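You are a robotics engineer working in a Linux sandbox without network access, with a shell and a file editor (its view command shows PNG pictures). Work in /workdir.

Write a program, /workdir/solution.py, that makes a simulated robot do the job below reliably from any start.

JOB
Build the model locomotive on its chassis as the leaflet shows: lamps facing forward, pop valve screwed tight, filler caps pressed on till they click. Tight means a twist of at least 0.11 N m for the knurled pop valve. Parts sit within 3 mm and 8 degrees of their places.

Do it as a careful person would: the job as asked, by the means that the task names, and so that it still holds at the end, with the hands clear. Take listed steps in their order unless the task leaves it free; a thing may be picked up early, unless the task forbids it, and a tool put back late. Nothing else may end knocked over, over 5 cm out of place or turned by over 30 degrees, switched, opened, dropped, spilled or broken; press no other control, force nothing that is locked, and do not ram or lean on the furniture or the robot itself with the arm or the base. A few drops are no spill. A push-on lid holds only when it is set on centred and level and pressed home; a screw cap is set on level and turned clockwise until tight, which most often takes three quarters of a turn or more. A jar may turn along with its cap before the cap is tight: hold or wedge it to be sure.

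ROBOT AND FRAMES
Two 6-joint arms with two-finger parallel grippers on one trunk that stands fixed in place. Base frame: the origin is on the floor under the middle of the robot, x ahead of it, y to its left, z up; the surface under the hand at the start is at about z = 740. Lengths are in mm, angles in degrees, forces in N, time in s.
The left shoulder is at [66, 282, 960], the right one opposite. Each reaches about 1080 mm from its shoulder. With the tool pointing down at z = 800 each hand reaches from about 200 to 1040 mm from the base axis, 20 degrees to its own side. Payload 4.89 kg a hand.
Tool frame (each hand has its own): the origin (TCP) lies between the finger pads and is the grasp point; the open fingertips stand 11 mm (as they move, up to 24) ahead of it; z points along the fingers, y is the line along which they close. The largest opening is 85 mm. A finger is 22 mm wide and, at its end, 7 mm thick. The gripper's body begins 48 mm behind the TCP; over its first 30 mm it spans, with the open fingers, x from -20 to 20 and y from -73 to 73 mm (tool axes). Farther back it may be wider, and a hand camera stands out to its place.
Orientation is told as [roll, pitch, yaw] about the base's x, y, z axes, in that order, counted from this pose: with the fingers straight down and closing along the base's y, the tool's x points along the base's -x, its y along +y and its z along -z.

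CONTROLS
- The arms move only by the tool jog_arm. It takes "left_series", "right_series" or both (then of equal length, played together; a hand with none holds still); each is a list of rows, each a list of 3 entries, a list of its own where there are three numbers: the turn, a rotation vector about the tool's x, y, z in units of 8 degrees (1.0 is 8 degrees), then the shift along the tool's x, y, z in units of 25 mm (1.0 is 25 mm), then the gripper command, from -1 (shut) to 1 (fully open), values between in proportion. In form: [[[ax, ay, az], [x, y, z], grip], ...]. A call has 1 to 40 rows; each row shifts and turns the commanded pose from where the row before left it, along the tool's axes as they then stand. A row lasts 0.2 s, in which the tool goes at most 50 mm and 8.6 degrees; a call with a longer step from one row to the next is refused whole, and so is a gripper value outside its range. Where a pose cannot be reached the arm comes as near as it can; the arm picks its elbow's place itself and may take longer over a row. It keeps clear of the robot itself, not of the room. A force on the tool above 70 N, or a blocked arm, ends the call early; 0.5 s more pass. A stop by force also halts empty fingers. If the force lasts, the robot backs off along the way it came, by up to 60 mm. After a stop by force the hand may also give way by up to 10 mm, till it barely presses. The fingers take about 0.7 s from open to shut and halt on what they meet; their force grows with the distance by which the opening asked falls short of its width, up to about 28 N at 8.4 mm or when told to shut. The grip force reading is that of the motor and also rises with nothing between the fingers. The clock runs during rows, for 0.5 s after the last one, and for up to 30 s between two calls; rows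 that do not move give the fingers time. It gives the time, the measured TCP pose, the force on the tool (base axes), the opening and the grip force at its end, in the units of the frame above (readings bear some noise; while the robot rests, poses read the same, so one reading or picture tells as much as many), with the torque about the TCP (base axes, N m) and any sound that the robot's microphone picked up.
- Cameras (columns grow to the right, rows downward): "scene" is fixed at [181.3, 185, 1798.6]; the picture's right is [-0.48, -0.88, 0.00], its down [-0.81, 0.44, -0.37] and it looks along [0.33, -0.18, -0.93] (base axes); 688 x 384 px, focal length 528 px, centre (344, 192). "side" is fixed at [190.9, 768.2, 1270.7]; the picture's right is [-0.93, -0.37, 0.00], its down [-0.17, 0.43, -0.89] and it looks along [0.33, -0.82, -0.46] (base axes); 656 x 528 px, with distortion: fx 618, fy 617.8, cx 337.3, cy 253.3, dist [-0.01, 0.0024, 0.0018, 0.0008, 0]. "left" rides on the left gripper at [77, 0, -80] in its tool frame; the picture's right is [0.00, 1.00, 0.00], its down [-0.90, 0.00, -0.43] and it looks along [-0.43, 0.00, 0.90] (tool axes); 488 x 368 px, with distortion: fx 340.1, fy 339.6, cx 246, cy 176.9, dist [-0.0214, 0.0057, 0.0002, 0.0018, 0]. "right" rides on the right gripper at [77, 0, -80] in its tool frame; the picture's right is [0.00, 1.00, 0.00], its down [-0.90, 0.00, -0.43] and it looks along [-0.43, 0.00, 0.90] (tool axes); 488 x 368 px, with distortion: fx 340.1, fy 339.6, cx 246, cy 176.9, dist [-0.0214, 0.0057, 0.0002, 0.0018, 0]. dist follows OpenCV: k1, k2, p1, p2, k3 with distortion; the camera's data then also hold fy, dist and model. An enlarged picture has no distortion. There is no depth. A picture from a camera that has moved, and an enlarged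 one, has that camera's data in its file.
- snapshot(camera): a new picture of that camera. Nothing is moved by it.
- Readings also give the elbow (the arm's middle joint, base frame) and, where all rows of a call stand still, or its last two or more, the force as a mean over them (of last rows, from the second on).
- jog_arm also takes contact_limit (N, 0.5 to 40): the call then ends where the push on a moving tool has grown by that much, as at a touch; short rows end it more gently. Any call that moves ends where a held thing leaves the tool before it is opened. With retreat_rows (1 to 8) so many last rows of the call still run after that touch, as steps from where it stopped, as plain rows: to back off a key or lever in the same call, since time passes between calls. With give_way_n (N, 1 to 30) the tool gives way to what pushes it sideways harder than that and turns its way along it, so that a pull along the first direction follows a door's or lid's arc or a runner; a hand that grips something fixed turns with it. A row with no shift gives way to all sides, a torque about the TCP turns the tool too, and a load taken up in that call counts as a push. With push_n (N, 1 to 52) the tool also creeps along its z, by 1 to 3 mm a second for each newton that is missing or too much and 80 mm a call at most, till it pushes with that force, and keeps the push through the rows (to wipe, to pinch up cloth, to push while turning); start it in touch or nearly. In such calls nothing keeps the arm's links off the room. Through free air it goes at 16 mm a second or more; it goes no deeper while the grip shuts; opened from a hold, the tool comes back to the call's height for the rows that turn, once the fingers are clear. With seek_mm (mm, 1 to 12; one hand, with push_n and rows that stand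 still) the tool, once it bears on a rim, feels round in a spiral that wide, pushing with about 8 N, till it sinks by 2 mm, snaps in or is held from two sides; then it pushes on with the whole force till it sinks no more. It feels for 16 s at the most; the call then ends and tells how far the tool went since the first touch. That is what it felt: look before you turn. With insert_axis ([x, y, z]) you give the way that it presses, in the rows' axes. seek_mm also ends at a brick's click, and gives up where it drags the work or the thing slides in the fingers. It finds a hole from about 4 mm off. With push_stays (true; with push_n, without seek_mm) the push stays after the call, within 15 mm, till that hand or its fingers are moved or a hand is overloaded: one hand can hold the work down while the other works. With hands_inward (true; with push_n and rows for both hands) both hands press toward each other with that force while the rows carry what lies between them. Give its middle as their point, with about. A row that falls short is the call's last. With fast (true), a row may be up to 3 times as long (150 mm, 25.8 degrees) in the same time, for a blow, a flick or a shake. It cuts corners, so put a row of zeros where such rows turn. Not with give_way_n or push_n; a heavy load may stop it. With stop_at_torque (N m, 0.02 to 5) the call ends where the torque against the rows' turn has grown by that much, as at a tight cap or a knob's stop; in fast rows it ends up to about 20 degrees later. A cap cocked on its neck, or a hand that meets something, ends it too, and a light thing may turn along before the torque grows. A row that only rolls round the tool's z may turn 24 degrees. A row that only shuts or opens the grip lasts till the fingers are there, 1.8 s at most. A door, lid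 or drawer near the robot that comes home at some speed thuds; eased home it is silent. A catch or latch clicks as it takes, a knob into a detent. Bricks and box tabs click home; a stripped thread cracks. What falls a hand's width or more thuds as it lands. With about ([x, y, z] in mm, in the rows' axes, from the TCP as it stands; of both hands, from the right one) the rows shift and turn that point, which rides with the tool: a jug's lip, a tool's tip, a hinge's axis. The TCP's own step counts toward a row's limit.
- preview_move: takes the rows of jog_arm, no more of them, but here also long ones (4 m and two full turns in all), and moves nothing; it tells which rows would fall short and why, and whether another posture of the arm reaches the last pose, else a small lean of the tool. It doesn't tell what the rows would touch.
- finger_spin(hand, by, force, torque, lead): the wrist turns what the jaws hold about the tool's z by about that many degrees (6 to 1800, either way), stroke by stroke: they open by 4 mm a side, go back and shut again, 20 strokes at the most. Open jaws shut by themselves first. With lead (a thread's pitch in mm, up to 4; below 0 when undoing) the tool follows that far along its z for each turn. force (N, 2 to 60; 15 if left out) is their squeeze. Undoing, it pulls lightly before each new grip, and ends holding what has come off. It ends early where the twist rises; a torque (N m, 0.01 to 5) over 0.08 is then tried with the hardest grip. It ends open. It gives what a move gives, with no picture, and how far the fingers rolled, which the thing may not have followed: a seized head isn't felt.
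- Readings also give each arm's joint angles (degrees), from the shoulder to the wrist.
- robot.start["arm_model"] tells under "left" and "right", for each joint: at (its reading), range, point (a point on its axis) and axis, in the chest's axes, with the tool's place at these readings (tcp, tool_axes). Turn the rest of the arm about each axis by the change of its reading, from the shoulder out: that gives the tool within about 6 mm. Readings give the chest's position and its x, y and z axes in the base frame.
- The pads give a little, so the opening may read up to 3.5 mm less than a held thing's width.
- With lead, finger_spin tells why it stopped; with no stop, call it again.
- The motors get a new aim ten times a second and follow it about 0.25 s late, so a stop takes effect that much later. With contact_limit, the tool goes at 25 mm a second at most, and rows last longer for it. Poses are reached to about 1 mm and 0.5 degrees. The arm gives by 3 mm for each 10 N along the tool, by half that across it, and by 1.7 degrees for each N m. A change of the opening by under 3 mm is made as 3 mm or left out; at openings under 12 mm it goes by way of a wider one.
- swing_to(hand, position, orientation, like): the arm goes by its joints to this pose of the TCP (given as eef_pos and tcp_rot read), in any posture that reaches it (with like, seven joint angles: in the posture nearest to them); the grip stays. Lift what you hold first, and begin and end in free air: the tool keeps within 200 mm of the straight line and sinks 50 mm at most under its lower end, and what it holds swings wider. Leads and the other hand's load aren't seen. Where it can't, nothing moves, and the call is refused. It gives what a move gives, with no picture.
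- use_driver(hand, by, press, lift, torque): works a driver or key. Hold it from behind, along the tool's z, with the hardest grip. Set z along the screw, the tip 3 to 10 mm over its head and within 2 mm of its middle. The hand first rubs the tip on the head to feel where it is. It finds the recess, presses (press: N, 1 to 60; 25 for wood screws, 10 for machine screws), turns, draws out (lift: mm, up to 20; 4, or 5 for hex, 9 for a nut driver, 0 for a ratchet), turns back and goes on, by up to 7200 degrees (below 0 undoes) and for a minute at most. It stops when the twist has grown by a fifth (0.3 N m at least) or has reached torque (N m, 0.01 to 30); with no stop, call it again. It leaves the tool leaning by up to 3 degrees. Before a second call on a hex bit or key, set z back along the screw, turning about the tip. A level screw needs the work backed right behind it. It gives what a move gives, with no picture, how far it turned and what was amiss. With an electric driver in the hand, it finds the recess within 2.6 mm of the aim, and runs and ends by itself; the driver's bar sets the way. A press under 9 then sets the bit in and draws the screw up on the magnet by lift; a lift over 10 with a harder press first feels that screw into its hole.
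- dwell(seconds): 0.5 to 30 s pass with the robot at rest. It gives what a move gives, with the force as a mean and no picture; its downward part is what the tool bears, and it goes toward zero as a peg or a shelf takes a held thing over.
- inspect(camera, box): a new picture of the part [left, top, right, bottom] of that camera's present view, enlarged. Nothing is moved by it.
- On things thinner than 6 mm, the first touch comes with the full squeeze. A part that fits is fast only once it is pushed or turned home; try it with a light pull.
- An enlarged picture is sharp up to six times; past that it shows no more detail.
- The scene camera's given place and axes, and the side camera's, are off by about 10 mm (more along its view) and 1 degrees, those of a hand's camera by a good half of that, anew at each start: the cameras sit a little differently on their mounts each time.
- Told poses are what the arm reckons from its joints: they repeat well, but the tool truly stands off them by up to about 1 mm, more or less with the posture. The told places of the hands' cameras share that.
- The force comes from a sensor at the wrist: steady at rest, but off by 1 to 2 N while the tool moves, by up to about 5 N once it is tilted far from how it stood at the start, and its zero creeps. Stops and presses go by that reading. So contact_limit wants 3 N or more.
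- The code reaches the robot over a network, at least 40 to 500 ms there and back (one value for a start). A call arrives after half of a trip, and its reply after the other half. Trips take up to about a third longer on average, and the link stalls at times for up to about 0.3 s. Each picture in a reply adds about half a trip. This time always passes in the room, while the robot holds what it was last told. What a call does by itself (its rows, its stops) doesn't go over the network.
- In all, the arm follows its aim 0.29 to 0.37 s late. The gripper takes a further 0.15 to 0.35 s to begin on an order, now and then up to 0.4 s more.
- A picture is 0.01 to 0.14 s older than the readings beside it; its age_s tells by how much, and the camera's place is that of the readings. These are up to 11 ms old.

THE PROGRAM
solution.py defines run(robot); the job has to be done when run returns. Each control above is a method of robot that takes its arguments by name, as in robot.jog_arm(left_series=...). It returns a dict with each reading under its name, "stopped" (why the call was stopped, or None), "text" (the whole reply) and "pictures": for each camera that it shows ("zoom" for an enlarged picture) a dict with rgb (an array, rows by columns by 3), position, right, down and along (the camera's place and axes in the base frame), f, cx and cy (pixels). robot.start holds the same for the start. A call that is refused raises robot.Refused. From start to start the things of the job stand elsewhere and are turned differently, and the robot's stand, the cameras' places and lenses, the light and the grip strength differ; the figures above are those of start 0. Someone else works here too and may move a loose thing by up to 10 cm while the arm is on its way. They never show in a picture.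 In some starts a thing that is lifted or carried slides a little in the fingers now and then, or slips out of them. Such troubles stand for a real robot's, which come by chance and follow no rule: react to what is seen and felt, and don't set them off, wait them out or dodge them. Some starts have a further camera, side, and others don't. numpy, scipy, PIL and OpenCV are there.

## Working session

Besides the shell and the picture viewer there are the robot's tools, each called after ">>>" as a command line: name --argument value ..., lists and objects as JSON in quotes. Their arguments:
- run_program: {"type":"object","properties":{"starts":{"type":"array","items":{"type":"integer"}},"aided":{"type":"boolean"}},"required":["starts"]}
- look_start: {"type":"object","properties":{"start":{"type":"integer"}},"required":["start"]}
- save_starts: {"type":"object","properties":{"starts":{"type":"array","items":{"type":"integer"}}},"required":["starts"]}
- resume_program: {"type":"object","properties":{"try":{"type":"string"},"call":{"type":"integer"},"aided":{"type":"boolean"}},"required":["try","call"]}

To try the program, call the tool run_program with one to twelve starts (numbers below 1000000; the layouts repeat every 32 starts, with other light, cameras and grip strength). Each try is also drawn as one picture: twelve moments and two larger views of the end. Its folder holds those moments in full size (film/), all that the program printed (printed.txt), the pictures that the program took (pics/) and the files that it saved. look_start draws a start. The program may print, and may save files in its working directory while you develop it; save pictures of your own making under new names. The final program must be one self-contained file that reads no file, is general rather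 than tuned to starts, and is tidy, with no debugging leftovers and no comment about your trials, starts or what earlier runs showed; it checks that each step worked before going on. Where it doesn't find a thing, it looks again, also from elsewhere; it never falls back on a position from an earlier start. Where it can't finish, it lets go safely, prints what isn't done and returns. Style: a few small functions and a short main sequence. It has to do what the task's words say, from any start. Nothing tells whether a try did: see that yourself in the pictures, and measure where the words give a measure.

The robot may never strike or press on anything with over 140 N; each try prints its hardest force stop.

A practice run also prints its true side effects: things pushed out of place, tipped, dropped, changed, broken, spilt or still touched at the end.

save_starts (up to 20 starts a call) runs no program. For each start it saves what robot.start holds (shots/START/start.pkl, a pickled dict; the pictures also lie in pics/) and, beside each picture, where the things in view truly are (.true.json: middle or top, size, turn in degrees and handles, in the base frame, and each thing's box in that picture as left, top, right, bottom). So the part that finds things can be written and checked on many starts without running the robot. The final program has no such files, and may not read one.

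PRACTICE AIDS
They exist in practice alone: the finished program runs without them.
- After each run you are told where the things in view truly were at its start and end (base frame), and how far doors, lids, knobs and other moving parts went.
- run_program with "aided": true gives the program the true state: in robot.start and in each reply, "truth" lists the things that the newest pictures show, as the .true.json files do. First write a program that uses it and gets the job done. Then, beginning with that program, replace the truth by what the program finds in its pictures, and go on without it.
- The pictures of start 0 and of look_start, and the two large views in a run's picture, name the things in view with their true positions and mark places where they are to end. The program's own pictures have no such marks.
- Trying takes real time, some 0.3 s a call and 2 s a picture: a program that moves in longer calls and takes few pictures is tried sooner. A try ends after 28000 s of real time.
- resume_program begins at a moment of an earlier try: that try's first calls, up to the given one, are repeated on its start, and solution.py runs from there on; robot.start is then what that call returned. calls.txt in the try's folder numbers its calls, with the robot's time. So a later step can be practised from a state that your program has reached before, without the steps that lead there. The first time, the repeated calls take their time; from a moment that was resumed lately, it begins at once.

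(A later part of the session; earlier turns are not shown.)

```bash
cd /workdir; cat src/20_things.py src/25_kit.py
```

```text
# ---------------------------------------------------------------- the kit
# The locomotive's frame: origin on the deck between the side tanks, x forward, z up.

GREEN, RED, BRASS, COPPER, WHITE, BLACK, SLATE, STEEL, WOOD, MAT = range(10)
O = np.zeros(3)
MAT_TOP, TABLE_TOP = -72.0, -81.0
MAT_SPANS = (-358, 358), (-191, 98)
TABLE_SPANS = (-560, 580), (-230, 325)


def at(x=0.0, y=0.0, z=0.0):
    return np.array([x, y, z], float)


def stub(colour, origin, foot, top, radius):
    return turned(colour, origin, Z, (foot, radius), (top - 1, radius), (top, radius - 1))


def chassis_pieces():
    pegs = [(91, 0), (71, 0), (42, 0), (-32, 0), (-83, 0)]
    pegs += [(x, side * y) for side in (-1, 1) for x, y in ((32, 39), (-32, 39), (-60, 36), (-111, 26))]
    pieces = box(BLACK, (-123.9, 102.1), (-52.9, 52.9), (-3.5, 0)) + box(RED, (102.1, 121.9), (-52.9, 52.9), (-25.7, 0))
    for x, y in pegs:
        pieces += turned(STEEL, at(x, y), Z, (0, 2.4), (7, 2.4), (8, 1.9), smooth=True) + ring(at(x, y, 8), Z, 1.9)
    for side in (-1, 1):
        pieces += box(STEEL, (108.3, 113.7), (side * 41 - 2.7, side * 41 + 2.7), (0, 8.8))
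        pieces += ring(at(122, side * 32, -13.6), X, 4.1)
    return pieces


def tank_pieces():
    return box(GREEN, (-47.8, 47.8), (-11.8, 11.8), (0, 29.8)) + stub(BRASS, O, 29.8, 36, 4.5)


def boiler_pieces():
    ends = [-54.8, -51.5, -48.5, -6.5, -3.5, 48.5, 51.5, 54.8]
    pieces = box(BLACK, (-47.8, 47.8), (-12.4, 12.4), (0, 11.5))
    for k, (a, b) in enumerate(zip(ends, ends[1:])):
        pieces += turned(BRASS if k % 2 else GREEN, at(z=34), X, (a, 23.9), (b, 23.9))
    return (pieces + turned(GREEN, at(22), Z, (50, 13.8), (58.8, 13.8)) + stub(COPPER, at(22), 58.8, 72, 6.9)
            + turned(BRASS, at(-27), Z, (52, 8.8), (58.9, 8.8)) + stub(BRASS, at(-27), 58.9, 68, 4))


def smokebox_pieces():
    return (turned(BLACK, at(z=34), X, (-19.8, 27), (-2, 27), (19.8, 27)) + ring(at(20, 0, 34), X, 10)
            + box(BLACK, (-17.9, 17.9), (-14.8, 14.8), (0, 8.8))
            + turned(BLACK, O, Z, (54, 11.7), (61.7, 11.7)) + stub(COPPER, O, 61.7, 74, 5.4))


def chimney_pieces():
    return (turned(BLACK, O, Z, (0, 12), (4.5, 9.1), (36, 8.5)) + ring(at(z=46), Z, 5.9)
            + turned(COPPER, O, Z, (36, 8.5), (41, 11.5), (46, 9.5)))


def dome_pieces():
    crown = [(17 + 14 * np.sin(a), 14 * np.cos(a)) for a in np.radians([0, 15, 30, 45, 60, 75, 88])]
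    return turned(BRASS, O, Z, (0, 14), (14, 14)) + turned(BRASS, O, Z, (14, 14), *crown, smooth=True)


def valve_pieces():
    return (turned(BRASS, O, Z, (0, 9.9), (10.7, 9.9)) + ring(O, Z, 4.2) + ring(at(z=27.8), Z, 7.1)
            + turned(BRASS, O, Z, (10.7, 6.1), (14.6, 4.3), (22.2, 4.5), (27.8, 7.1), smooth=True))


def door_pieces():
    return (turned(BRASS, O, Z, (-20, 8.5), (-19, 9.5), (0, 9.5)) + turned(SLATE, O, Z, (0, 23.9), (4.1, 23.9))
            + turned(SLATE, O, Z, (4.1, 23.9), (7.2, 15), (8.6, 6.5), smooth=True)
            + turned(STEEL, O, Z, (8.6, 6.5), (18.7, 6.5)))


def gas_pieces():
    return turned(RED, O, Z, (0, 11), (9, 11), (36, 11), (39, 9)) + turned(BRASS, O, Z, (39, 3.5), (45, 3.5))


def cab_pieces(depth, height, middle):
    pieces = (box(GREEN, (-depth, depth), (-48.9, 48.9), (0, height))
              + box(GREEN, (middle - 1.4, middle + 1.4), (-48.9, 48.9), (height, 84))
              + box(GREEN, (middle - 3.8, middle + 3.8), (-48.9, 48.9), (84, 89.8)) + stub(STEEL, at(middle), 89.8, 97, 2.5))
    for face, y, radius in grid([-1.5, 1.5], [-30.3, 30.3], [9.2, 11.1]):
        pieces += ring(at(middle + face, y, 66), X, radius)
    return pieces


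def roof_pieces():
    pieces = box(SLATE, (-33.8, 33.8), (-52.2, 52.2), (0, 3.6)) + box(SLATE, (-10.6, 10.6), (-13.9, 13.9), (3.6, 16))
    for side in (-1, 1):
        pieces += ring(at(22 * side, 0, 3.7), Z, 3.7)
    return pieces


def buffer_pieces():
    return (turned(STEEL, O, Z, (-17.1, 3), (-16.1, 3.9), (0, 3.9)) + turned(RED, O, Z, (0, 6.9), (14, 6.9))
            + turned(STEEL, O, Z, (14, 10.9), (16.6, 10.9)))


def lamp_pieces():
    return (box(WHITE, (-7.9, 7.9), (-7.9, 7.9), (0, 19.9)) + turned(WHITE, O, Z, (19.9, 3.8), (24, 3.8))
            + turned(BRASS, at(z=11), X, (7.9, 5.9), (10, 5.9)))


def cap_pieces():
    return turned(BRASS, O, Z, (0, 8), (6, 8), (10.5, 8), (13, 5.1))


def surroundings():
    """What stands fixed round the chassis, in the locomotive's frame."""
    blocks = [(WOOD, (205.5, 227.5), (-66.5, -34.5), (MAT_TOP, -28)), (WOOD, (173, 193), (-177.5, -97.5), (MAT_TOP, -40)),
              (WOOD, (281.5, 333.5), (-141, -134), (MAT_TOP, -64)), (WOOD, (281.5, 333.5), (-87, -80), (MAT_TOP, -64)),
              (WOOD, (-141, 141), (-57, 57), (MAT_TOP, -58)), (BLACK, (-124, 102), (-52, 52), (-58, -3.5)),
              (STEEL, (-141, -124), (-43, 43), (-25, -2)), (MAT, *MAT_SPANS, (TABLE_TOP, MAT_TOP)),
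              (WOOD, *TABLE_SPANS, (-120, TABLE_TOP)), (WHITE, (-1200, 1200), (325, 400), (-120, 900))]
    leaflet = Thing(Shape(box(WHITE, (-212, 212), (0, 8), (0, 318))), pose(at(0, 121, TABLE_TOP + 2), turn(X, -32.6)))
    return [Thing(Shape(box(*block)), pose()) for block in blocks] + [leaflet]
class Kind(Shape):
    """A kind of part. It goes on along its own -z by `depth`, and looks the same `turns` times round that axis.

    A pinch names the axis that the fingers close along and the spans of the faces that they meet."""

    def __init__(self, name, pieces, turns, depth, pinches):
        super().__init__(pieces)
        self.name, self.depth, self.pinches = name, depth, pinches
        self.twins = np.array([pose(O, turn(Z, 360 * k / turns)) for k in range(turns)])


def across(radius, low, high):
    return Y, (0, 0), (-radius, radius), (low, high)


ROUND = 24
CHASSIS = Shape(chassis_pieces())
TANK = Kind("side tank", tank_pieces(), 2, 8, [(Y, (-36, 36), (-11.8, 11.8), (0, 29.8))])
CAP = Kind("filler cap", cap_pieces(), ROUND, 6, [across(8, 0, 10.5)])
BOILER = Kind("boiler", boiler_pieces(), 1, 8, [(Y, (-45, 45), (-23.9, 23.9), (34, 34)),
                                                (X, (15.1, 28.9), (0, 0), (59, 71))])
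SMOKEBOX = Kind("smokebox", smokebox_pieces(), 1, 8, [(Y, (-19.8, 19.8), (-27, 27), (34, 34)),
                                                      (X, (-19.8, 19.8), (-18, 18), (16, 54))])
CHIMNEY = Kind("chimney", chimney_pieces(), ROUND, 12, [across(8.8, 5, 36), across(11.5, 40, 42)])
DOME = Kind("dome", dome_pieces(), ROUND, 13, [across(14, 0, 17)])
VALVE = Kind("pop valve", valve_pieces(), ROUND, 9, [across(9.9, 0, 10.7)])
DOOR = Kind("smokebox door", door_pieces(), ROUND, 20, [across(6.5, 8.6, 18.7), across(23.9, 0, 4.1), across(9.5, -19, 0)])
GAS = Kind("gas tank", gas_pieces(), ROUND, 8, [across(11, 0, 36)])
BUNKER = Kind("coal bunker", cab_pieces(10.7, 35, 7.2), 1, 8, [(X, (3.4, 11), (-36, 36), (84, 89.8))])
FRONT = Kind("cab front", cab_pieces(7.8, 9, 0), 2, 8, [(X, (-3.8, 3.8), (-36, 36), (84, 89.8))])
ROOF = Kind("cab roof", roof_pieces(), 2, 7, [(X, (-10.6, 10.6), (-13.9, 13.9), (3.6, 16)),
                                              (Y, (-10.6, 10.6), (-13.9, 13.9), (3.6, 16)),
                                              (X, (-33.8, 33.8), (-40, 40), (0, 3.6))])
BUFFER = Kind("buffer", buffer_pieces(), ROUND, 17, [across(6.9, 0, 14), across(10.9, 14, 16.6)])
LAMP = Kind("lamp", lamp_pieces(), 1, 9, [(Y, (-7.9, 7.9), (-7.9, 7.9), (0, 19.9)), (X, (-7.9, 10), (-4.5, 4.5), (6, 16))])


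@dataclass(eq=False)
class Step:
    """A part's place in the locomotive's frame, and the step whose part carries it."""
    kind: Kind
    place: np.ndarray
    host: "Step" = None


def leaflet_steps():
    forward = turn(Y, 90)
    tanks = [Step(TANK, pose(at(0, y))) for y in (39, -39)]
    caps = [Step(CAP, shifted(tank.place, 29.8 * Z), tank) for tank in tanks]
    boiler, smokebox, front = Step(BOILER, pose(at(5))), Step(SMOKEBOX, pose(at(81))), Step(FRONT, pose(at(-60)))
    return [*tanks, *caps, boiler, smokebox,
            Step(CHIMNEY, pose(at(81, 0, 61.8)), smokebox), Step(DOME, pose(at(27, 0, 58.9)), boiler),
            Step(VALVE, pose(at(-22, 0, 58.9)), boiler), Step(DOOR, pose(at(101, 0, 34), forward), smokebox),
            Step(GAS, pose(at(-83))), Step(BUNKER, pose(at(-111))), front, Step(ROOF, pose(at(-82, 0, 90))),
            *[Step(BUFFER, pose(at(122, y, -13.6), forward)) for y in (32, -32)],
            *[Step(LAMP, pose(at(111, y))) for y in (41, -41)]]
```

```bash
cd /workdir; cat src/30_vision.py src/40_kinematics.py src/50_hand.py
```

```text
# ---------------------------------------------------------------- seeing

class View:
    """A picture without distortion, with its camera's pose and the things that ride on that camera."""

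    def __init__(self, picture, camera, riders=()):
        self.rgb, self.f = picture["rgb"], picture["f"]
        self.middle = np.array([picture["cx"], picture["cy"]])
        self.size = np.array(self.rgb.shape[1::-1])
        self.camera, self.riders = camera, list(riders)
        self.tones = cv2.GaussianBlur(np.log(self.rgb.astype(np.float32) + 25), (0, 0), 0.8)

    @property
    def eye(self):
        return self.camera[:3, 3]

    def project(self, points):
        local = (points - self.eye) @ self.camera[:3, :3]
        return self.middle + self.f * local[..., :2] / np.maximum(local[..., 2:], 1.0)

    def scale(self, points):
        """Pixels to the millimetre."""
        return self.f / np.maximum((points - self.eye) @ self.camera[:3, 2], 1.0)

    def shows(self, points, margin=3):
        pixels = self.project(points)
        return np.all((pixels > margin) & (pixels < self.size - 1 - margin), axis=-1)


def hidden(eye, points, things, slack=0.6):
    """Which points lie behind one of the things."""
    result = np.zeros(len(points), bool)
    rays = unit(points - eye)
    for thing in things:
        offset = thing.centre - eye
        near = ~result & (offset @ offset - np.maximum(rays @ offset, 0) ** 2 < thing.shape.radius ** 2)
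        if near.any():
            back = inverse(thing.pose)
            result[near] = thing.shape.hides(apply(back, eye), apply(back, points[near]), slack)
    return result


def visible_edges(shape, T, view, others):
    edges = shape.outline(apply(inverse(T), view.eye))
    edges = edges[view.shows(apply(T, edges[:, :3]))]
    return edges[~hidden(view.eye, apply(T, edges[:, :3]), [*view.riders, Thing(shape, T), *others])]


def trace_edges(view, T, edges, reach):
    """Looks across each edge for a step in the picture about `reach` mm off at most.

    Returns the pixels of the steps, the normals, the steps' trustworthiness and their distance in pixels."""
    points = apply(T, edges[:, :3])
    pixels = view.project(points)
    along = unit(view.project(points + 0.1 * edges[:, 3:] @ T[:3, :3].T) - pixels)
    normals = along[:, ::-1] * [-1, 1]
    spread = max(1.2, reach * np.median(view.scale(points)))
    ways = np.arange(-int(2 * spread) - 3, int(2 * spread) + 4)
    profile = 0
    for aside in (-1.5, 0, 1.5):
        where = (pixels[:, None] + ways[:, None] * normals[:, None] + aside * along[:, None]).astype(np.float32)
        profile += cv2.remap(view.tones, where[..., 0], where[..., 1], cv2.INTER_LINEAR,
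                             borderMode=cv2.BORDER_REPLICATE) / 3
    slope = np.linalg.norm(profile[:, 2:] - profile[:, :-2], axis=2)
    before, here, after = slope[:, :-2], slope[:, 1:-1], slope[:, 2:]
    merit = (here >= before) * (here >= after) * here / (here + 0.25) * np.exp(-0.5 * (ways[2:-2] / spread) ** 2)
    best = np.arange(len(edges)), merit.argmax(1)
    a, b, c = before[best], here[best], after[best]
    offsets = ways[2:-2][best[1]] + np.clip(0.5 * (a - c) / np.minimum(a - 2 * b + c, -1e-6), -1, 1)
    trust = np.clip((b - 0.04) / 0.15, 0, 1) * (merit[best] > 0)
    return pixels + offsets[:, None] * normals, normals, trust, offsets, spread


def fit_edges(shape, T, views, others=(), reaches=(2.0, 1.2, 0.7, 0.4, 0.3), prior=None):
    """Moves a pose until the shape's edges lie on those in the pictures.

    A prior is (pose, matrix): the matrix weighs the shift and turn away from that pose."""
    for reach in reaches:
        traced = []
        for view in views:
            edges = visible_edges(shape, T, view, others)
            if len(edges) > 5:
                traced.append((view, edges[:, :3], *trace_edges(view, T, edges, reach)))
        for _ in range(4):
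            centre = apply(T, shape.centre)
            normal, pull = np.diag([0.3, 0.3, 0.3, 0.05, 0.05, 0.05]), np.zeros(6)
            for view, points, steps, normals, trust, _, spread in traced:
                points = apply(T, points)
                pixels = view.project(points)
                misses = np.sum((steps - pixels) * normals, 1)
                slant = -np.sum(normals * (pixels - view.middle), 1) / view.f
                gain = np.c_[normals, slant] @ view.camera[:3, :3].T * view.scale(points)[:, None]
                jacobian = np.c_[gain, np.radians(np.cross(points - centre, gain))]
                weighted = jacobian.T * trust ** 2 / (1 + (2 * misses / spread) ** 2)
                normal, pull = normal + weighted @ jacobian, pull + weighted @ misses
            if prior is not None:
                anchor, weights = prior
                back = np.r_[apply(anchor, shape.centre) - centre, turn_vector(anchor @ inverse(T))]
                normal, pull = normal + weights.T @ weights, pull + weights.T @ weights @ back
            T = nudged(T, np.linalg.solve(normal, pull), centre)
    return T


def edge_support(shape, T, views, others=()):
    """The share of the shape's visible edges that the pictures bear out, and how many those are."""
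    hits = [np.zeros(0)]
    for view in views:
        edges = visible_edges(shape, T, view, others)
        if len(edges) > 5:
            _, _, trust, offsets, spread = trace_edges(view, T, edges, 0.25)
            hits.append(np.sqrt(trust) * np.exp(-0.5 * (offsets / spread) ** 2))
    hits = np.concatenate(hits)
    return hits.sum() / max(len(hits), 20), len(hits)
# ---------------------------------------------------------------- the robot's body
# The left arm is the mirror image of the right one.

SHOULDER = at(60, -420, 960)
UPPER_ARM, FOREARM, SIDESTEP, WRIST, HAND = 425.0, 392.0, 134.0, 100.0, 242.0
JOINT_RANGE = np.array([[-120, 120], [-45, 108], [14, 156], [-40, 250], [22, 158], [-168, 168]])
MIRROR = {"right": np.ones(3), "left": np.array([1.0, -1.0, 1.0])}
CAMERA_MOUNT = pose(at(76.87, 0, -80.07), turn(Y, -25.455) @ turn(Z, 90))
OPEN = 85.0


def joints_for(side, tools):
    """Joint angles for a stack of tool poses, and by how many degrees they keep within their ranges."""
    x, z, position = (tools[..., :3, k] * MIRROR[side] for k in (0, 2, 3))
    wrist = position - HAND * z - SHOULDER
    span = np.maximum(np.hypot(wrist[..., 0], wrist[..., 1]), SIDESTEP)
    swing = np.arctan2(wrist[..., 1], wrist[..., 0]) - np.arcsin(SIDESTEP / span)
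    ahead = np.stack([np.cos(swing), np.sin(swing), 0 * swing], -1)
    across = np.cross(Z, ahead)
    link = unit(np.cross(z, across))
    out, up = np.sum((wrist - WRIST * link) * ahead, -1), (wrist - WRIST * link)[..., 2]
    elbow = np.arccos(np.clip((out ** 2 + up ** 2 - UPPER_ARM ** 2 - FOREARM ** 2) / (2 * UPPER_ARM * FOREARM), -1, 1))
    lift = np.arctan2(out, up) - np.arctan2(FOREARM * np.sin(elbow), UPPER_ARM + FOREARM * np.cos(elbow))
    pitch = np.arctan2(link[..., 2], np.sum(link * ahead, -1))
    bend = np.arccos(np.clip(np.sum(z * across, -1), -1, 1))
    roll = np.arctan2(-np.sum(x * np.cross(z, link), -1), -np.sum(x * link, -1))
    joints = np.degrees(np.stack([swing, lift, elbow, lift + elbow + pitch, bend, roll], -1))
    return joints, np.minimum(joints - JOINT_RANGE[:, 0], JOINT_RANGE[:, 1] - joints).min(-1)


def arm_at(side, joints):
    """The tool's pose at these joint angles, and balls (centre, radius) that fill the arm from its foot on."""
    swing, lift, elbow, wrist, bend, roll = np.radians(joints)
    ahead = at(np.cos(swing), np.sin(swing))
    across = np.cross(Z, ahead)
    upper, fore, link = (np.sin(a) * ahead + np.cos(a) * Z
                         for a in (lift, lift + elbow, lift + elbow - wrist + np.pi / 2))
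    z = np.sin(bend) * np.cross(across, link) + np.cos(bend) * across
    x = -np.cos(roll) * link - np.sin(roll) * np.cross(z, link)
    end = SHOULDER + UPPER_ARM * upper + FOREARM * fore
    cuff = end + SIDESTEP * across + WRIST * link
    balls = [(SHOULDER + way * Z, 65) for way in (-120, -60, 0, 30)]
    balls += [(SHOULDER + 138 * across + way * upper, 62) for way in np.linspace(0, UPPER_ARM, 8)]
    balls += [(end + 7 * across - way * fore, 50) for way in np.linspace(FOREARM, 0, 9)]
    balls += [(end - 15 * across, 48), (end + 70 * across, 45), (cuff - (WRIST + 15) * link, 48), (cuff - 55 * link, 45)]
    balls += [(cuff + way * z, 45) for way in (-20, 20, 60, 100)]
    x, z, position = (v * MIRROR[side] for v in (x, z, cuff + HAND * z))
    return (pose(position, np.c_[x, np.cross(z, x), z]),
            np.array([np.r_[centre * MIRROR[side], radius] for centre, radius in balls]))


def tip_reach(opening):
    """How far the fingertips stand ahead of the tool's origin."""
    return np.sqrt(57.15 ** 2 - (opening / 2 - 5.7) ** 2) - 33.0


def finger_boxes(opening):
    """Pads, their backs and the knuckles as spans along the tool's axes."""
    inner, tip = opening / 2, tip_reach(opening)
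    one = [((-11, 11), (inner, inner + 7.5), (tip - 37.5, tip)),
           ((-8, 8), (inner + 7.5, inner + 14.5), (tip - 37.5, tip - 6.5)),
           ((-15, 15), (inner + 2, inner + 20), (tip - 43, tip - 37.5)),
           ((-19.5, 19.5), (inner, inner + 36), (tip - 60, tip - 43))]
    return one + [(x, (-y[1], -y[0]), z) for x, y, z in one]


def hand_boxes(opening):
    elbows = max(69, opening / 2 + 36)
    return finger_boxes(opening) + [
        ((-19.5, 19.5), (-opening / 2 - 48, opening / 2 + 48) if opening < 42 else (-elbows, elbows), (-56, -50)),
        ((-20, 20), (-elbows, elbows), (-98, -56)), ((-38, 38), (-38, 38), (-160, -98)),
        ((-54, -29), (-19, 19), (-122, -84)), ((64, 90), (-16, 16), (-117, -84)), ((38, 100), (-16, 16), (-125, -100))]


@lru_cache(maxsize=None)
def finger_shape(opening):
    return Shape([piece for spans in finger_boxes(opening) for piece in box(BLACK, *spans)])


@lru_cache(maxsize=None)
def hand_balls(opening):
    """Points on the hand's surface, each with the extra room that it wants round it."""
    found = []
    for k, spans in enumerate(hand_boxes(opening)):
        step, extra = (3.0, 0.0) if k in (0, 1, 4, 5) else (9.0, 3.0)
        points = grid(*[np.linspace(a, b, int((b - a) / step) + 2) for a, b in spans])
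        outer = np.any(np.isclose(points[:, :, None], np.array(spans)), axis=(1, 2))
        found.append(np.c_[points[outer], np.full(outer.sum(), extra)])
    return np.vstack(found)
class Setback(Exception):
    """Something did not go as planned."""


class Hand:
    """One arm with its gripper and camera."""

    def __init__(self, robot, side):
        self.robot, self.side = robot, side
        self.lens = robot.start["pictures"][side]
        self.lens_error, self.bias = pose(), np.zeros(3)        # found by calibrate()
        self.skews = []                                         # told places of the camera less those of the tool
        self.load = None                                        # the held part and its pose in the tool's frame
        self.note(robot.start)
        self.asked = min(self.opening, OPEN)

    def note(self, reply):
        rotation = Rotation.from_euler("xyz", reply[f"{self.side}_tcp_rot"], degrees=True).as_matrix() @ DOWN
        self.reading = pose(reply[f"{self.side}_eef_pos"], rotation)
        self.pose = shifted(self.reading, self.bias + np.mean(self.skews or [O], axis=0))
        self.opening, self.force = reply[f"{self.side}_opening"], np.array(reply[f"{self.side}_contact_force"])
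        if self.load:
            self.load[0].pose = self.pose @ self.load[1]
        return reply

    @property
    def mount(self):
        return CAMERA_MOUNT @ self.lens_error

    @property
    def joints(self):
        return joints_for(self.side, self.pose)[0]

    def rows(self, tools):
        steps = [inverse(a) @ b for a, b in zip([self.pose, *tools], tools)]
        grip = float(np.clip(2 * self.asked / OPEN - 1, -1, 1))
        return [[(turn_vector(step) / 8).tolist(), (step[:3, 3] / 25).tolist(), grip] for step in steps]

    def reaches(self, tools):
        return "fall short" not in self.robot.preview_move(**{f"{self.side}_series": self.rows(tools)})["text"]

    def play(self, tools, **options):
        """Leads the tool through the poses, one row each; returns the last reply."""
        rows = self.rows(tools)
        for first in range(0, len(rows), 40):
            reply = self.note(self.robot.jog_arm(**{f"{self.side}_series": rows[first:first + 40]}, **options))
            if reply["stopped"]:
                break
        return reply

    def slide(self, target, step=10.0, **options):
        """Goes straight to a pose nearby; tells whether nothing stopped it."""
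        return not self.play(between(self.pose, target, step), **options)["stopped"]

    def set_fingers(self, opening):
        self.asked = opening
        self.play([self.pose])

    def push(self, direction, force, rows=5, **options):
        """Presses along a direction given in the base frame."""
        axis = (self.pose[:3, :3].T @ direction).tolist()
        return self.play([self.pose] * rows, push_n=force, insert_axis=axis, **options)

    def view(self, points=None):
        """A picture from the hand's camera, enlarged round the points."""
        size = np.array(self.lens["rgb"].shape[1::-1])
        low, high = np.zeros(2), size
        if points is not None:
            pixels = View(self.lens, self.pose @ self.mount).project(points)
            half = size / 2 * np.clip(((np.ptp(pixels, axis=0) + 24) / size).max(), 1 / 5, 1)
            middle = np.clip((pixels.min(0) + pixels.max(0)) / 2, half, size - half)
            low, high = middle - half, middle + half
        picture = self.robot.inspect(camera=self.side, box=np.r_[low, high].round().astype(int).tolist())["pictures"]["zoom"]
        told = told_pose(picture)
        self.skews.append(told[:3, 3] - apply(self.reading, CAMERA_MOUNT[:3, 3]))
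        self.pose = shifted(told, self.bias) @ inverse(CAMERA_MOUNT)
        return View(picture, self.pose @ self.mount, [Thing(finger_shape(round(self.opening)), self.pose)])


def told_pose(picture):
    u, _, vt = np.linalg.svd(np.c_[picture["right"], picture["down"], picture["along"]])
    return pose(picture["position"], u @ vt)


def between(start, end, step, degrees=6.0):
    """Evenly spaced poses that lead from one pose to another."""
    shift, rotation = end[:3, 3] - start[:3, 3], turn_vector(end @ inverse(start))
    count = int(max(np.linalg.norm(shift) / step, np.linalg.norm(rotation) / degrees)) + 1
    return [nudged(start, np.r_[shift, rotation] * k / count, start[:3, 3]) for k in range(1, count + 1)]
```

```bash
cd /workdir; cat src/60_moving.py src/70_looking.py src/80_gripping.py src/85_handling.py
```

```text
# ---------------------------------------------------------------- moving among things

class Bench:
    """All that is known of the workplace."""

    def __init__(self, robot):
        self.robot = robot
        self.hands = [Hand(robot, side) for side in ("right", "left")]
        self.chassis, self.around = Thing(CHASSIS, pose()), surroundings()
        self.trunk = [Thing(Shape(box(BLACK, (-200, 190), (-560, 560), (0, 800))), pose())]
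        self.loose, self.built = [], {}

    @property
    def frame(self):
        return self.chassis.pose

    def things(self, *without):
        around = [Thing(thing.shape, self.frame @ thing.pose) for thing in self.around]
        return [t for t in (*self.loose, *self.built.values(), self.chassis, *around, *self.trunk) if t not in without]

    def floor(self, points):
        """The height of the mat or the table under the points."""
        local = apply(inverse(self.frame), points)
        (left, right), (near, far) = MAT_SPANS
        on_mat = (left < local[..., 0]) & (local[..., 0] < right) & (near < local[..., 1]) & (local[..., 1] < far)
        return self.frame[2, 3] + np.where(on_mat, MAT_TOP, TABLE_TOP)


def gaps(T, balls, things, plenty=12.0):
    """How far each of the balls (centre, radius), given in the frame T, is from the nearest of the things."""
    middle, half = (balls[:, :3].max(0) + balls[:, :3].min(0)) / 2, np.ptp(balls[:, :3], axis=0) / 2 + balls[:, 3].max()
    back, least = inverse(T), np.full(len(balls), plenty)
    for thing in things:
        shape, relative = thing.shape, back @ thing.pose
        offset, spread = apply(relative, shape.centre) - middle, np.abs(relative[:3, :3])
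        if max(np.max(np.abs(offset) - half - spread @ shape.half),
               np.max(np.abs(offset @ relative[:3, :3]) - shape.half - half @ spread)) < plenty:
            local = (balls[:, :3] - relative[:3, 3]) @ relative[:3, :3]
            outside = np.abs(local - shape.centre) - shape.half
            near = np.maximum(np.maximum(outside[:, 0], outside[:, 1]), outside[:, 2]) - balls[:, 3] < least
            least[near] = np.minimum(least[near], shape.distance(local[near]) - balls[near, 3])
    return least


def room(T, balls, things, plenty=12.0):
    return gaps(T, balls, things, plenty).min()


@lru_cache(maxsize=None)
def balls_of(shape):
    cloud = np.vstack([shape.hull[::2], shape.cloud[::len(shape.cloud) // 500 + 1]])
    return np.c_[cloud, np.zeros(len(cloud))]


def rest_pose(side):
    return pose(at(150, -850, 1100) * MIRROR[side], DOWN)


@lru_cache(maxsize=None)
def resting_neighbour(side):
    other, = set(MIRROR) - {side}
    return arm_at(other, joints_for(other, rest_pose(other))[0])[1]


def apart(balls, others):
    return (np.linalg.norm(balls[:, None, :3] - others[:, :3], axis=2) - balls[:, 3:] - others[:, 3]).min()


def hand_room(side, tool, opening, things, plenty=12.0, neighbour=None):
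    """The room round the hand and its arm at this pose; below zero if the arm cannot take it."""
    joints, margin = joints_for(side, tool)
    balls = hand_balls(round(opening))
    least = room(tool, balls, things, plenty) if margin > -1 else -20.0
    if least < 0:
        return least
    arm, other = arm_at(side, joints)[1], resting_neighbour(side) if neighbour is None else neighbour
    hand = np.c_[apply(tool, balls[::25, :3]), balls[::25, 3]]
    return min(room(pose(), arm[12:] + [0, 0, 0, 8], things, least), apart(hand, arm[:12]) - 30,
               apart(np.vstack([arm, hand]), other) - 40)


def leg(side, start, end, step):
    """Poses along a straight line, turned as the joints would turn the tool by themselves."""
    first, last = (joints_for(side, T)[0] for T in (start, end))
    count = int(max(np.linalg.norm(end[:3, 3] - start[:3, 3]) / step, np.abs(last - first).max() * 4 / step)) + 1
    tools = [start]
    for share in np.arange(1, count + 1) / count:
        turned_to = arm_at(side, first + share * (last - first))[0][:3, :3] if share < 1 else end[:3, :3]
        tools += between(tools[-1], pose(start[:3, 3] + share * (end[:3, 3] - start[:3, 3]), turned_to), step * 1.2, 8.0)
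    return tools[1:]


def routes(hand, target):
    """Corner poses of ways to the target, the lowest first."""
    yield [target]
    start = hand.pose
    inside, outside = (pose(spot * MIRROR[hand.side], DOWN) for spot in (at(500, -150, 1080), at(470, -560, 1100)))
    for vias in ([], [outside], [inside]):
        for rise in (0, 15, 35, 60, 100, 150, 220):
            top = max(start[2, 3], target[2, 3]) + rise
            yield [shifted(start, (top - start[2, 3]) * Z), *vias, shifted(target, (top - target[2, 3]) * Z), target]
        for way in (40, 90, 150):
            yield [advanced(start, -way), *vias, advanced(target, -way), target]
            yield [shifted(advanced(start, -way), way * Z), *vias, shifted(advanced(target, -way), way * Z), target]


def spare_room(bench, hand, tool):
    """The room round the hand and what it holds."""
    things = bench.things(hand.load and hand.load[0])
    other, = [arm_at(h.side, h.joints)[1] for h in bench.hands if h is not hand]
    least = hand_room(hand.side, tool, max(hand.asked, hand.opening), things, neighbour=other)
    return min(least, room(tool @ hand.load[1], balls_of(hand.load[0].shape), things)) if hand.load else least


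def way_out(bench, hand, tool, direction, least):
    """The nearest pose along the direction at which the hand is in free air, or else the roomiest."""
    tools = [shifted(tool, way * direction) for way in np.arange(least, 120, 6)]
    return max(tools, key=lambda T: min(round(spare_room(bench, hand, T)), 9))


def find_route(bench, hand, target):
    """Legs of a way to the target that keeps clear of everything, or None."""
    ends = [(hand.pose, spare_room(bench, hand, hand.pose)), (target, max(spare_room(bench, hand, target), 2.0))]

    def clear(tool):
        wanted = [gap - 1 + 0.05 * np.linalg.norm((tool - T)[:3, 3]) for T, gap in ends]
        return spare_room(bench, hand, tool) >= min(10.0, *wanted)

    for corners in routes(hand, target):
        pairs = [(a, b) for a, b in zip([hand.pose, *corners], corners) if b is target or not np.allclose(a, b)]
        tools = np.array([hand.pose] + [tool for a, b in pairs for tool in leg(hand.side, a, b, 12.0)])
        joints, margins = joints_for(hand.side, tools)
        smooth = np.abs(np.diff(joints, axis=0)).max(initial=0) < 20 and margins.min() >= min(0, margins[0] - 0.5)
        if (smooth and all(clear(tools[k]) for k in sorted(range(1, len(tools)), key=lambda k: k * 0.618 % 1))
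                and hand.reaches(tools[::-(len(tools) // 40 + 1)][::-1])):
            return pairs
    return None


def follow(hand, route):
    tools = []
    for start, end in route:
        tools += leg(hand.side, start, end, 22.0 if hand.load else 36.0) + [end]
    stopped = hand.play(tools[:-1])["stopped"]
    if stopped or np.linalg.norm((hand.pose - tools[-1])[:3, 3]) > 12:
        raise Setback(stopped or "the arm fell short")


def travel(bench, hand, target):
    """Takes the hand to the target through free air."""
    route = find_route(bench, hand, target)
    if not route:
        raise Setback("no free way for the hand")
    follow(hand, route)


def park(bench, hand):
    if np.linalg.norm((hand.pose - rest_pose(hand.side))[:3, 3]) > 30:
        travel(bench, hand, rest_pose(hand.side))


def make_way_for(bench, hand):
    park(bench, *[other for other in bench.hands if other is not hand])
# ---------------------------------------------------------------- looking

def viewpoints(hand, target, distances, leans):
    """Tool poses that aim the camera at the target, the directions that it is seen from, and the effort of each."""
    heading, lean, spin, distance = grid(range(0, 360, 30), leans, range(0, 360, 40), distances).T
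    axes = Rotation.from_euler("ZYZ", np.c_[heading, 180 - lean, spin], degrees=True).as_matrix()
    tools = poses(target - distance[:, None] * axes[:, :, 2], axes) @ inverse(hand.mount)
    joints, margins = joints_for(hand.side, tools)
    tilts = angle_between(tools[:, :3, 2], -Z)
    effort = np.abs(joints - hand.joints).max(1) / 120 + (tilts / 60) ** 2 + (distance - min(distances)) / 150
    usable = (margins > 3) & (tilts < 65)
    return tools[usable], -axes[usable, :, 2], effort[usable]


def next_view(bench, hand, thing, views, distances=(175, 220, 280), leans=(12, 30, 48)):
    """Goes to where the thing is in plain sight, from another side than in the earlier views, and takes a picture."""
    tools, sides, cost = viewpoints(hand, thing.centre, distances, leans)
    points = apply(thing.pose, thing.shape.cloud[::len(thing.shape.cloud) // 40])
    others, things = bench.things(thing), bench.things()
    for side in np.unique(sides.round(3), axis=0):
        cost[sides @ side > 0.999] += 4 * hidden(thing.centre + distances[0] * side, points, others, 3.0).mean()
    for view in views:
        cost += 3 * np.clip(1 - angle_between(sides, view.eye - thing.centre) / 55, 0, 1)
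    for tool in tools[np.argsort(cost)[:300]]:
        route = hand_room(hand.side, tool, OPEN, things) >= 12 and find_route(bench, hand, tool)
        if route:
            follow(hand, route)
            return hand.view(apply(thing.pose, thing.shape.hull))
    raise Setback("no place to look from")


def calibrate(bench, hand, first):
    """Finds how the hand's camera sits on its mount by looking at the chassis from several sides."""
    views, traced = [], []
    for distances, leans in (((300,), (12,)), ((230,), (42,)), ((300,), (42,)), ((190,), (12, 30)),
                             ((230,), (42,)), ((360,), (30,))):
        view = next_view(bench, hand, bench.chassis, views, distances, leans)
        T = fit_edges(CHASSIS, bench.frame, [view], reaches=(6, 6, 4, 2.5, 1.5, 1, 0.6, 0.5))
        edges = visible_edges(CHASSIS, T, view, [])
        traced.append((view, edges[:, :3], *trace_edges(view, T, edges, 0.5)[:3]))
        views.append(view)

    def misses(x):
        T = nudged(bench.frame, np.r_[x[6:9], 0, 0, x[9]], bench.frame[:3, 3])
        found = []
        for view, points, steps, normals, trust in traced:
            undone = view.camera @ inverse(nudged(pose(), x[:6], O)) @ inverse(view.camera)
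            found.append(trust * np.sum((view.project(apply(undone @ T, points)) - steps) * normals, 1))
        return np.concatenate(found)

    x = least_squares(misses, least_squares(misses, np.zeros(10), loss="soft_l1").x, loss="cauchy", f_scale=0.5).x
    hand.lens_error = hand.lens_error @ nudged(pose(), x[:6], O)
    LOG("calibration", hand.side, x.round(2), np.median(np.abs(misses(x))))
    if first:
        bench.chassis.pose = nudged(bench.frame, np.r_[x[6:9], 0, 0, x[9]], bench.frame[:3, 3])
    else:
        hand.bias = hand.bias - x[6:9]
        hand.pose = shifted(hand.pose, -x[6:9])
# ---------------------------------------------------------------- choosing grips

FINGER_GAP = 3.0            # room at each side of a part between the opened fingers


def pinch_grips(kind, axis, spans, axes):
    """Places of the tool for one pinch and one orientation, with a cost for how badly each holds."""
    low, high = np.array(spans, float).T
    width, middle = (high - low) @ axis, (high + low) / 2
    patch = grid(*[[middle[k]] if axis[k] else spaced(*spans[k], max(0.5, (high - low)[k] / 30)) for k in range(3)])
    x, _, z = ((patch - middle) @ axes).T
    aside, tip = grid(spaced(x.min() - 8, x.max() + 8, max(2.5, np.ptp(x) / 8)),
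                      z.min() + np.array([2.5, 4, 5.5, 7, 9, 11, 13.5, 16, 19, 23, 28, 34])).T
    bites = np.minimum(10.5 - np.abs(x - aside[:, None]), tip[:, None] - z) * (tip[:, None] - z < 37)
    shares = (bites > 0.3) / np.maximum((bites > 0.3).sum(1, keepdims=True), 1)
    means = shares @ patch
    spreads = np.sqrt(np.maximum(shares @ np.sum(patch ** 2, 1) - np.sum(means ** 2, 1), 0))
    costs = (3 / (spreads + 1) + 4 / (np.maximum(bites.max(1), 0) + 0.5) + np.abs(shares @ x - aside) / 20
             + np.linalg.norm((means - kind.centre)[:, :2], axis=1) / 30)
    wide = (kind.cloud - middle) @ axes
    wide = wide[np.abs(wide[:, 1]) > width / 2 + 0.5]
    blocked = ((np.abs(wide[:, 0] - aside[:, None]) < 11) & (wide[:, 2] < tip[:, None])).any(1)
    good = (costs < 3.2) & ~blocked
    places = middle + np.c_[aside, 0 * tip, tip - tip_reach(width)][good] @ axes.T
    return poses(places, [axes] * len(places) or np.zeros((0, 3, 3))), np.full(len(places), width), costs[good]


@lru_cache(maxsize=None)
def grips_for(kind):
    """Tool poses in the part's frame, with their openings and costs."""
    found = []
    for axis, *spans in kind.pinches:
        for angle, sign in grid(range(0, 360, 15), (1, -1) if len(kind.twins) == 1 else (1,)):
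            z = turn(axis, angle) @ Z
            found.append(pinch_grips(kind, axis, spans, np.c_[np.cross(sign * axis, z), sign * axis, z]))
    return [np.concatenate(column) for column in zip(*found)]


@dataclass
class Plan:
    hand: Hand
    grip: np.ndarray        # the tool in the part's frame
    width: float
    start: np.ndarray       # the part where it is taken
    end: np.ndarray         # the part where it is let go
    cost: float


def tightness(gap):
    return np.where(gap > 0.7, 1.6 / np.clip(gap, 0.7, 4) - 0.4, np.inf)


def first_costs(side, tools, widths, things):
    """Costs for leaning the tool, for nearing a joint's limit and for crowding the fingertips."""
    costs, tight = np.full((2, *tools.shape[:2]), np.inf)
    near = tools[..., 2, 2] < -0.35
    tools, widths = tools[near], np.broadcast_to(widths[:, None], near.shape)[near]
    margins = joints_for(side, tools)[1]
    beyond = np.maximum(tools[:, 1, 3] * MIRROR[side][1], 0)
    costs[near] = np.where(margins > 1.5, (angle_between(tools[:, :3, 2], -Z) / 55) ** 2
                           + 1.5 / np.maximum(margins, 1.5) + beyond / 300, np.inf)
    least = np.full(len(tools), 4.0)
    for x, side_sign, out in grid((-11, 11), (-1, 1), (0, FINGER_GAP + 7.5)) if len(tools) else ():
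        corners = (tools[:, :3, 3] + x * tools[:, :3, 0] + (side_sign * (widths / 2 + out))[:, None] * tools[:, :3, 1]
                   + tip_reach(widths)[:, None] * tools[:, :3, 2])
        least = np.minimum(least, gaps(pose(), np.c_[corners, 0 * widths], things, 4.0))
    tight[near] = tightness(least)
    return costs, tight


def crowding(side, tool, width, direction, things):
    """The cost for how little room the hand has while its fingers work at this pose, and on its way there."""
    least, opened = 4.0, min(width + 2 * FINGER_GAP, OPEN)
    for way, opening in ((0, opened), (0, width), (10, opened), (25, opened), (50, opened)):
        least = hand_room(side, shifted(tool, way * direction), opening, things, least)
        if least < 0.7:
            break
    return tightness(least)


def plan_grip(bench, hand, part, ends):
    """The best grip that takes the part as it lies and lets it go at one of the end poses, or None."""
    kind, things = part.shape, bench.things(part)
    grips, widths, holds = grips_for(kind)
    places = [level(part) @ kind.twins, np.array(ends)]
    tools = [place[None] @ grips[:, None] for place in places]
    costs, tight = zip(*[first_costs(hand.side, stack, widths, things) for stack in tools])
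    checked, doubts = [np.zeros(cost.shape, bool) for cost in costs], [np.zeros(cost.shape) for cost in costs]
    best = [(cost + more).min(1) for cost, more in zip(costs, tight)]
    holds, fitting = holds.copy(), set()
    for _ in range(800):
        g = np.argmin(holds + best[0] + best[1])
        picks = [(costs[k][g] + tight[k][g] + doubts[k][g]).argmin() for k in (0, 1)]
        unchecked = [k for k in (0, 1) if not checked[k][g, picks[k]]]
        if np.isinf(holds[g] + best[0][g] + best[1][g]):
            return None
        if g not in fitting:
            fitting.add(g)
            holds[g] += 0 if room(grips[g], hand_balls(round(widths[g]) + 2), [Thing(kind, pose())]) > 0.3 else np.inf
        elif not unchecked:
            return Plan(hand, grips[g], widths[g], places[0][picks[0]], places[1][picks[1]], holds[g] + best[0][g] + best[1][g])
        else:
            k = unchecked[0]
            pick, tool = picks[k], tools[k][g, picks[k]]
            found = crowding(hand.side, tool, widths[g], places[k][pick][:3, 2] if k else -tool[:3, 2], things)
            alike = np.abs(grips[:, :3, :3] - grips[g, :3, :3]).max((1, 2)) < 1e-6
            doubts[k][alike & ~checked[k][:, pick], pick] += 0.15 * min(found - tight[k][g, pick], 2.0)
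            tight[k][g, pick], doubts[k][g, pick], checked[k][g, pick] = found, 0, True
            best[k][alike] = (costs[k][alike] + tight[k][alike] + doubts[k][alike]).min(1)
    return None


def level(part):
    """The part's pose; a round part's is rolled about its axis until its y is level."""
    if len(part.shape.twins) < ROUND:
        return part.pose
    z = part.pose[:3, 2]
    y = unit(np.cross(Z, z) + 1e-6 * Y)
    return pose(part.pose[:3, 3], np.c_[np.cross(y, z), y, z])
# ---------------------------------------------------------------- handling

def take(bench, plan, part):
    """Grips the part and lifts it a little."""
    hand = plan.hand
    tool = plan.start @ plan.grip
    hand.set_fingers(min(plan.width + 2 * FINGER_GAP, OPEN))
    above = way_out(bench, hand, tool, -tool[:3, 2], 24)
    travel(bench, hand, advanced(above, -8))
    hand.slide(above, 4.0)
    if not hand.slide(tool, 5.0, contact_limit=6):
        raise Setback("the fingers met something")
    hand.set_fingers(0)
    LOG("gripped", part.shape.name, "opening", hand.opening, "of", plan.width, "miss", P6(inverse(tool) @ hand.pose), "F", hand.force)
    if not -4 < hand.opening - plan.width < 2:
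        raise Setback("the fingers did not close on the part")
    hand.load = part, centred_between_fingers(inverse(hand.pose) @ plan.start, plan.grip)


def centred_between_fingers(held, grip):
    """The fingers square a part to themselves as they close."""
    closing = held[:3, :3] @ grip[:3, 1]
    squared = pose(O, aligning(closing, Y)) @ held
    return shifted(squared, -apply(squared, grip[:3, 3])[1] * Y)
```

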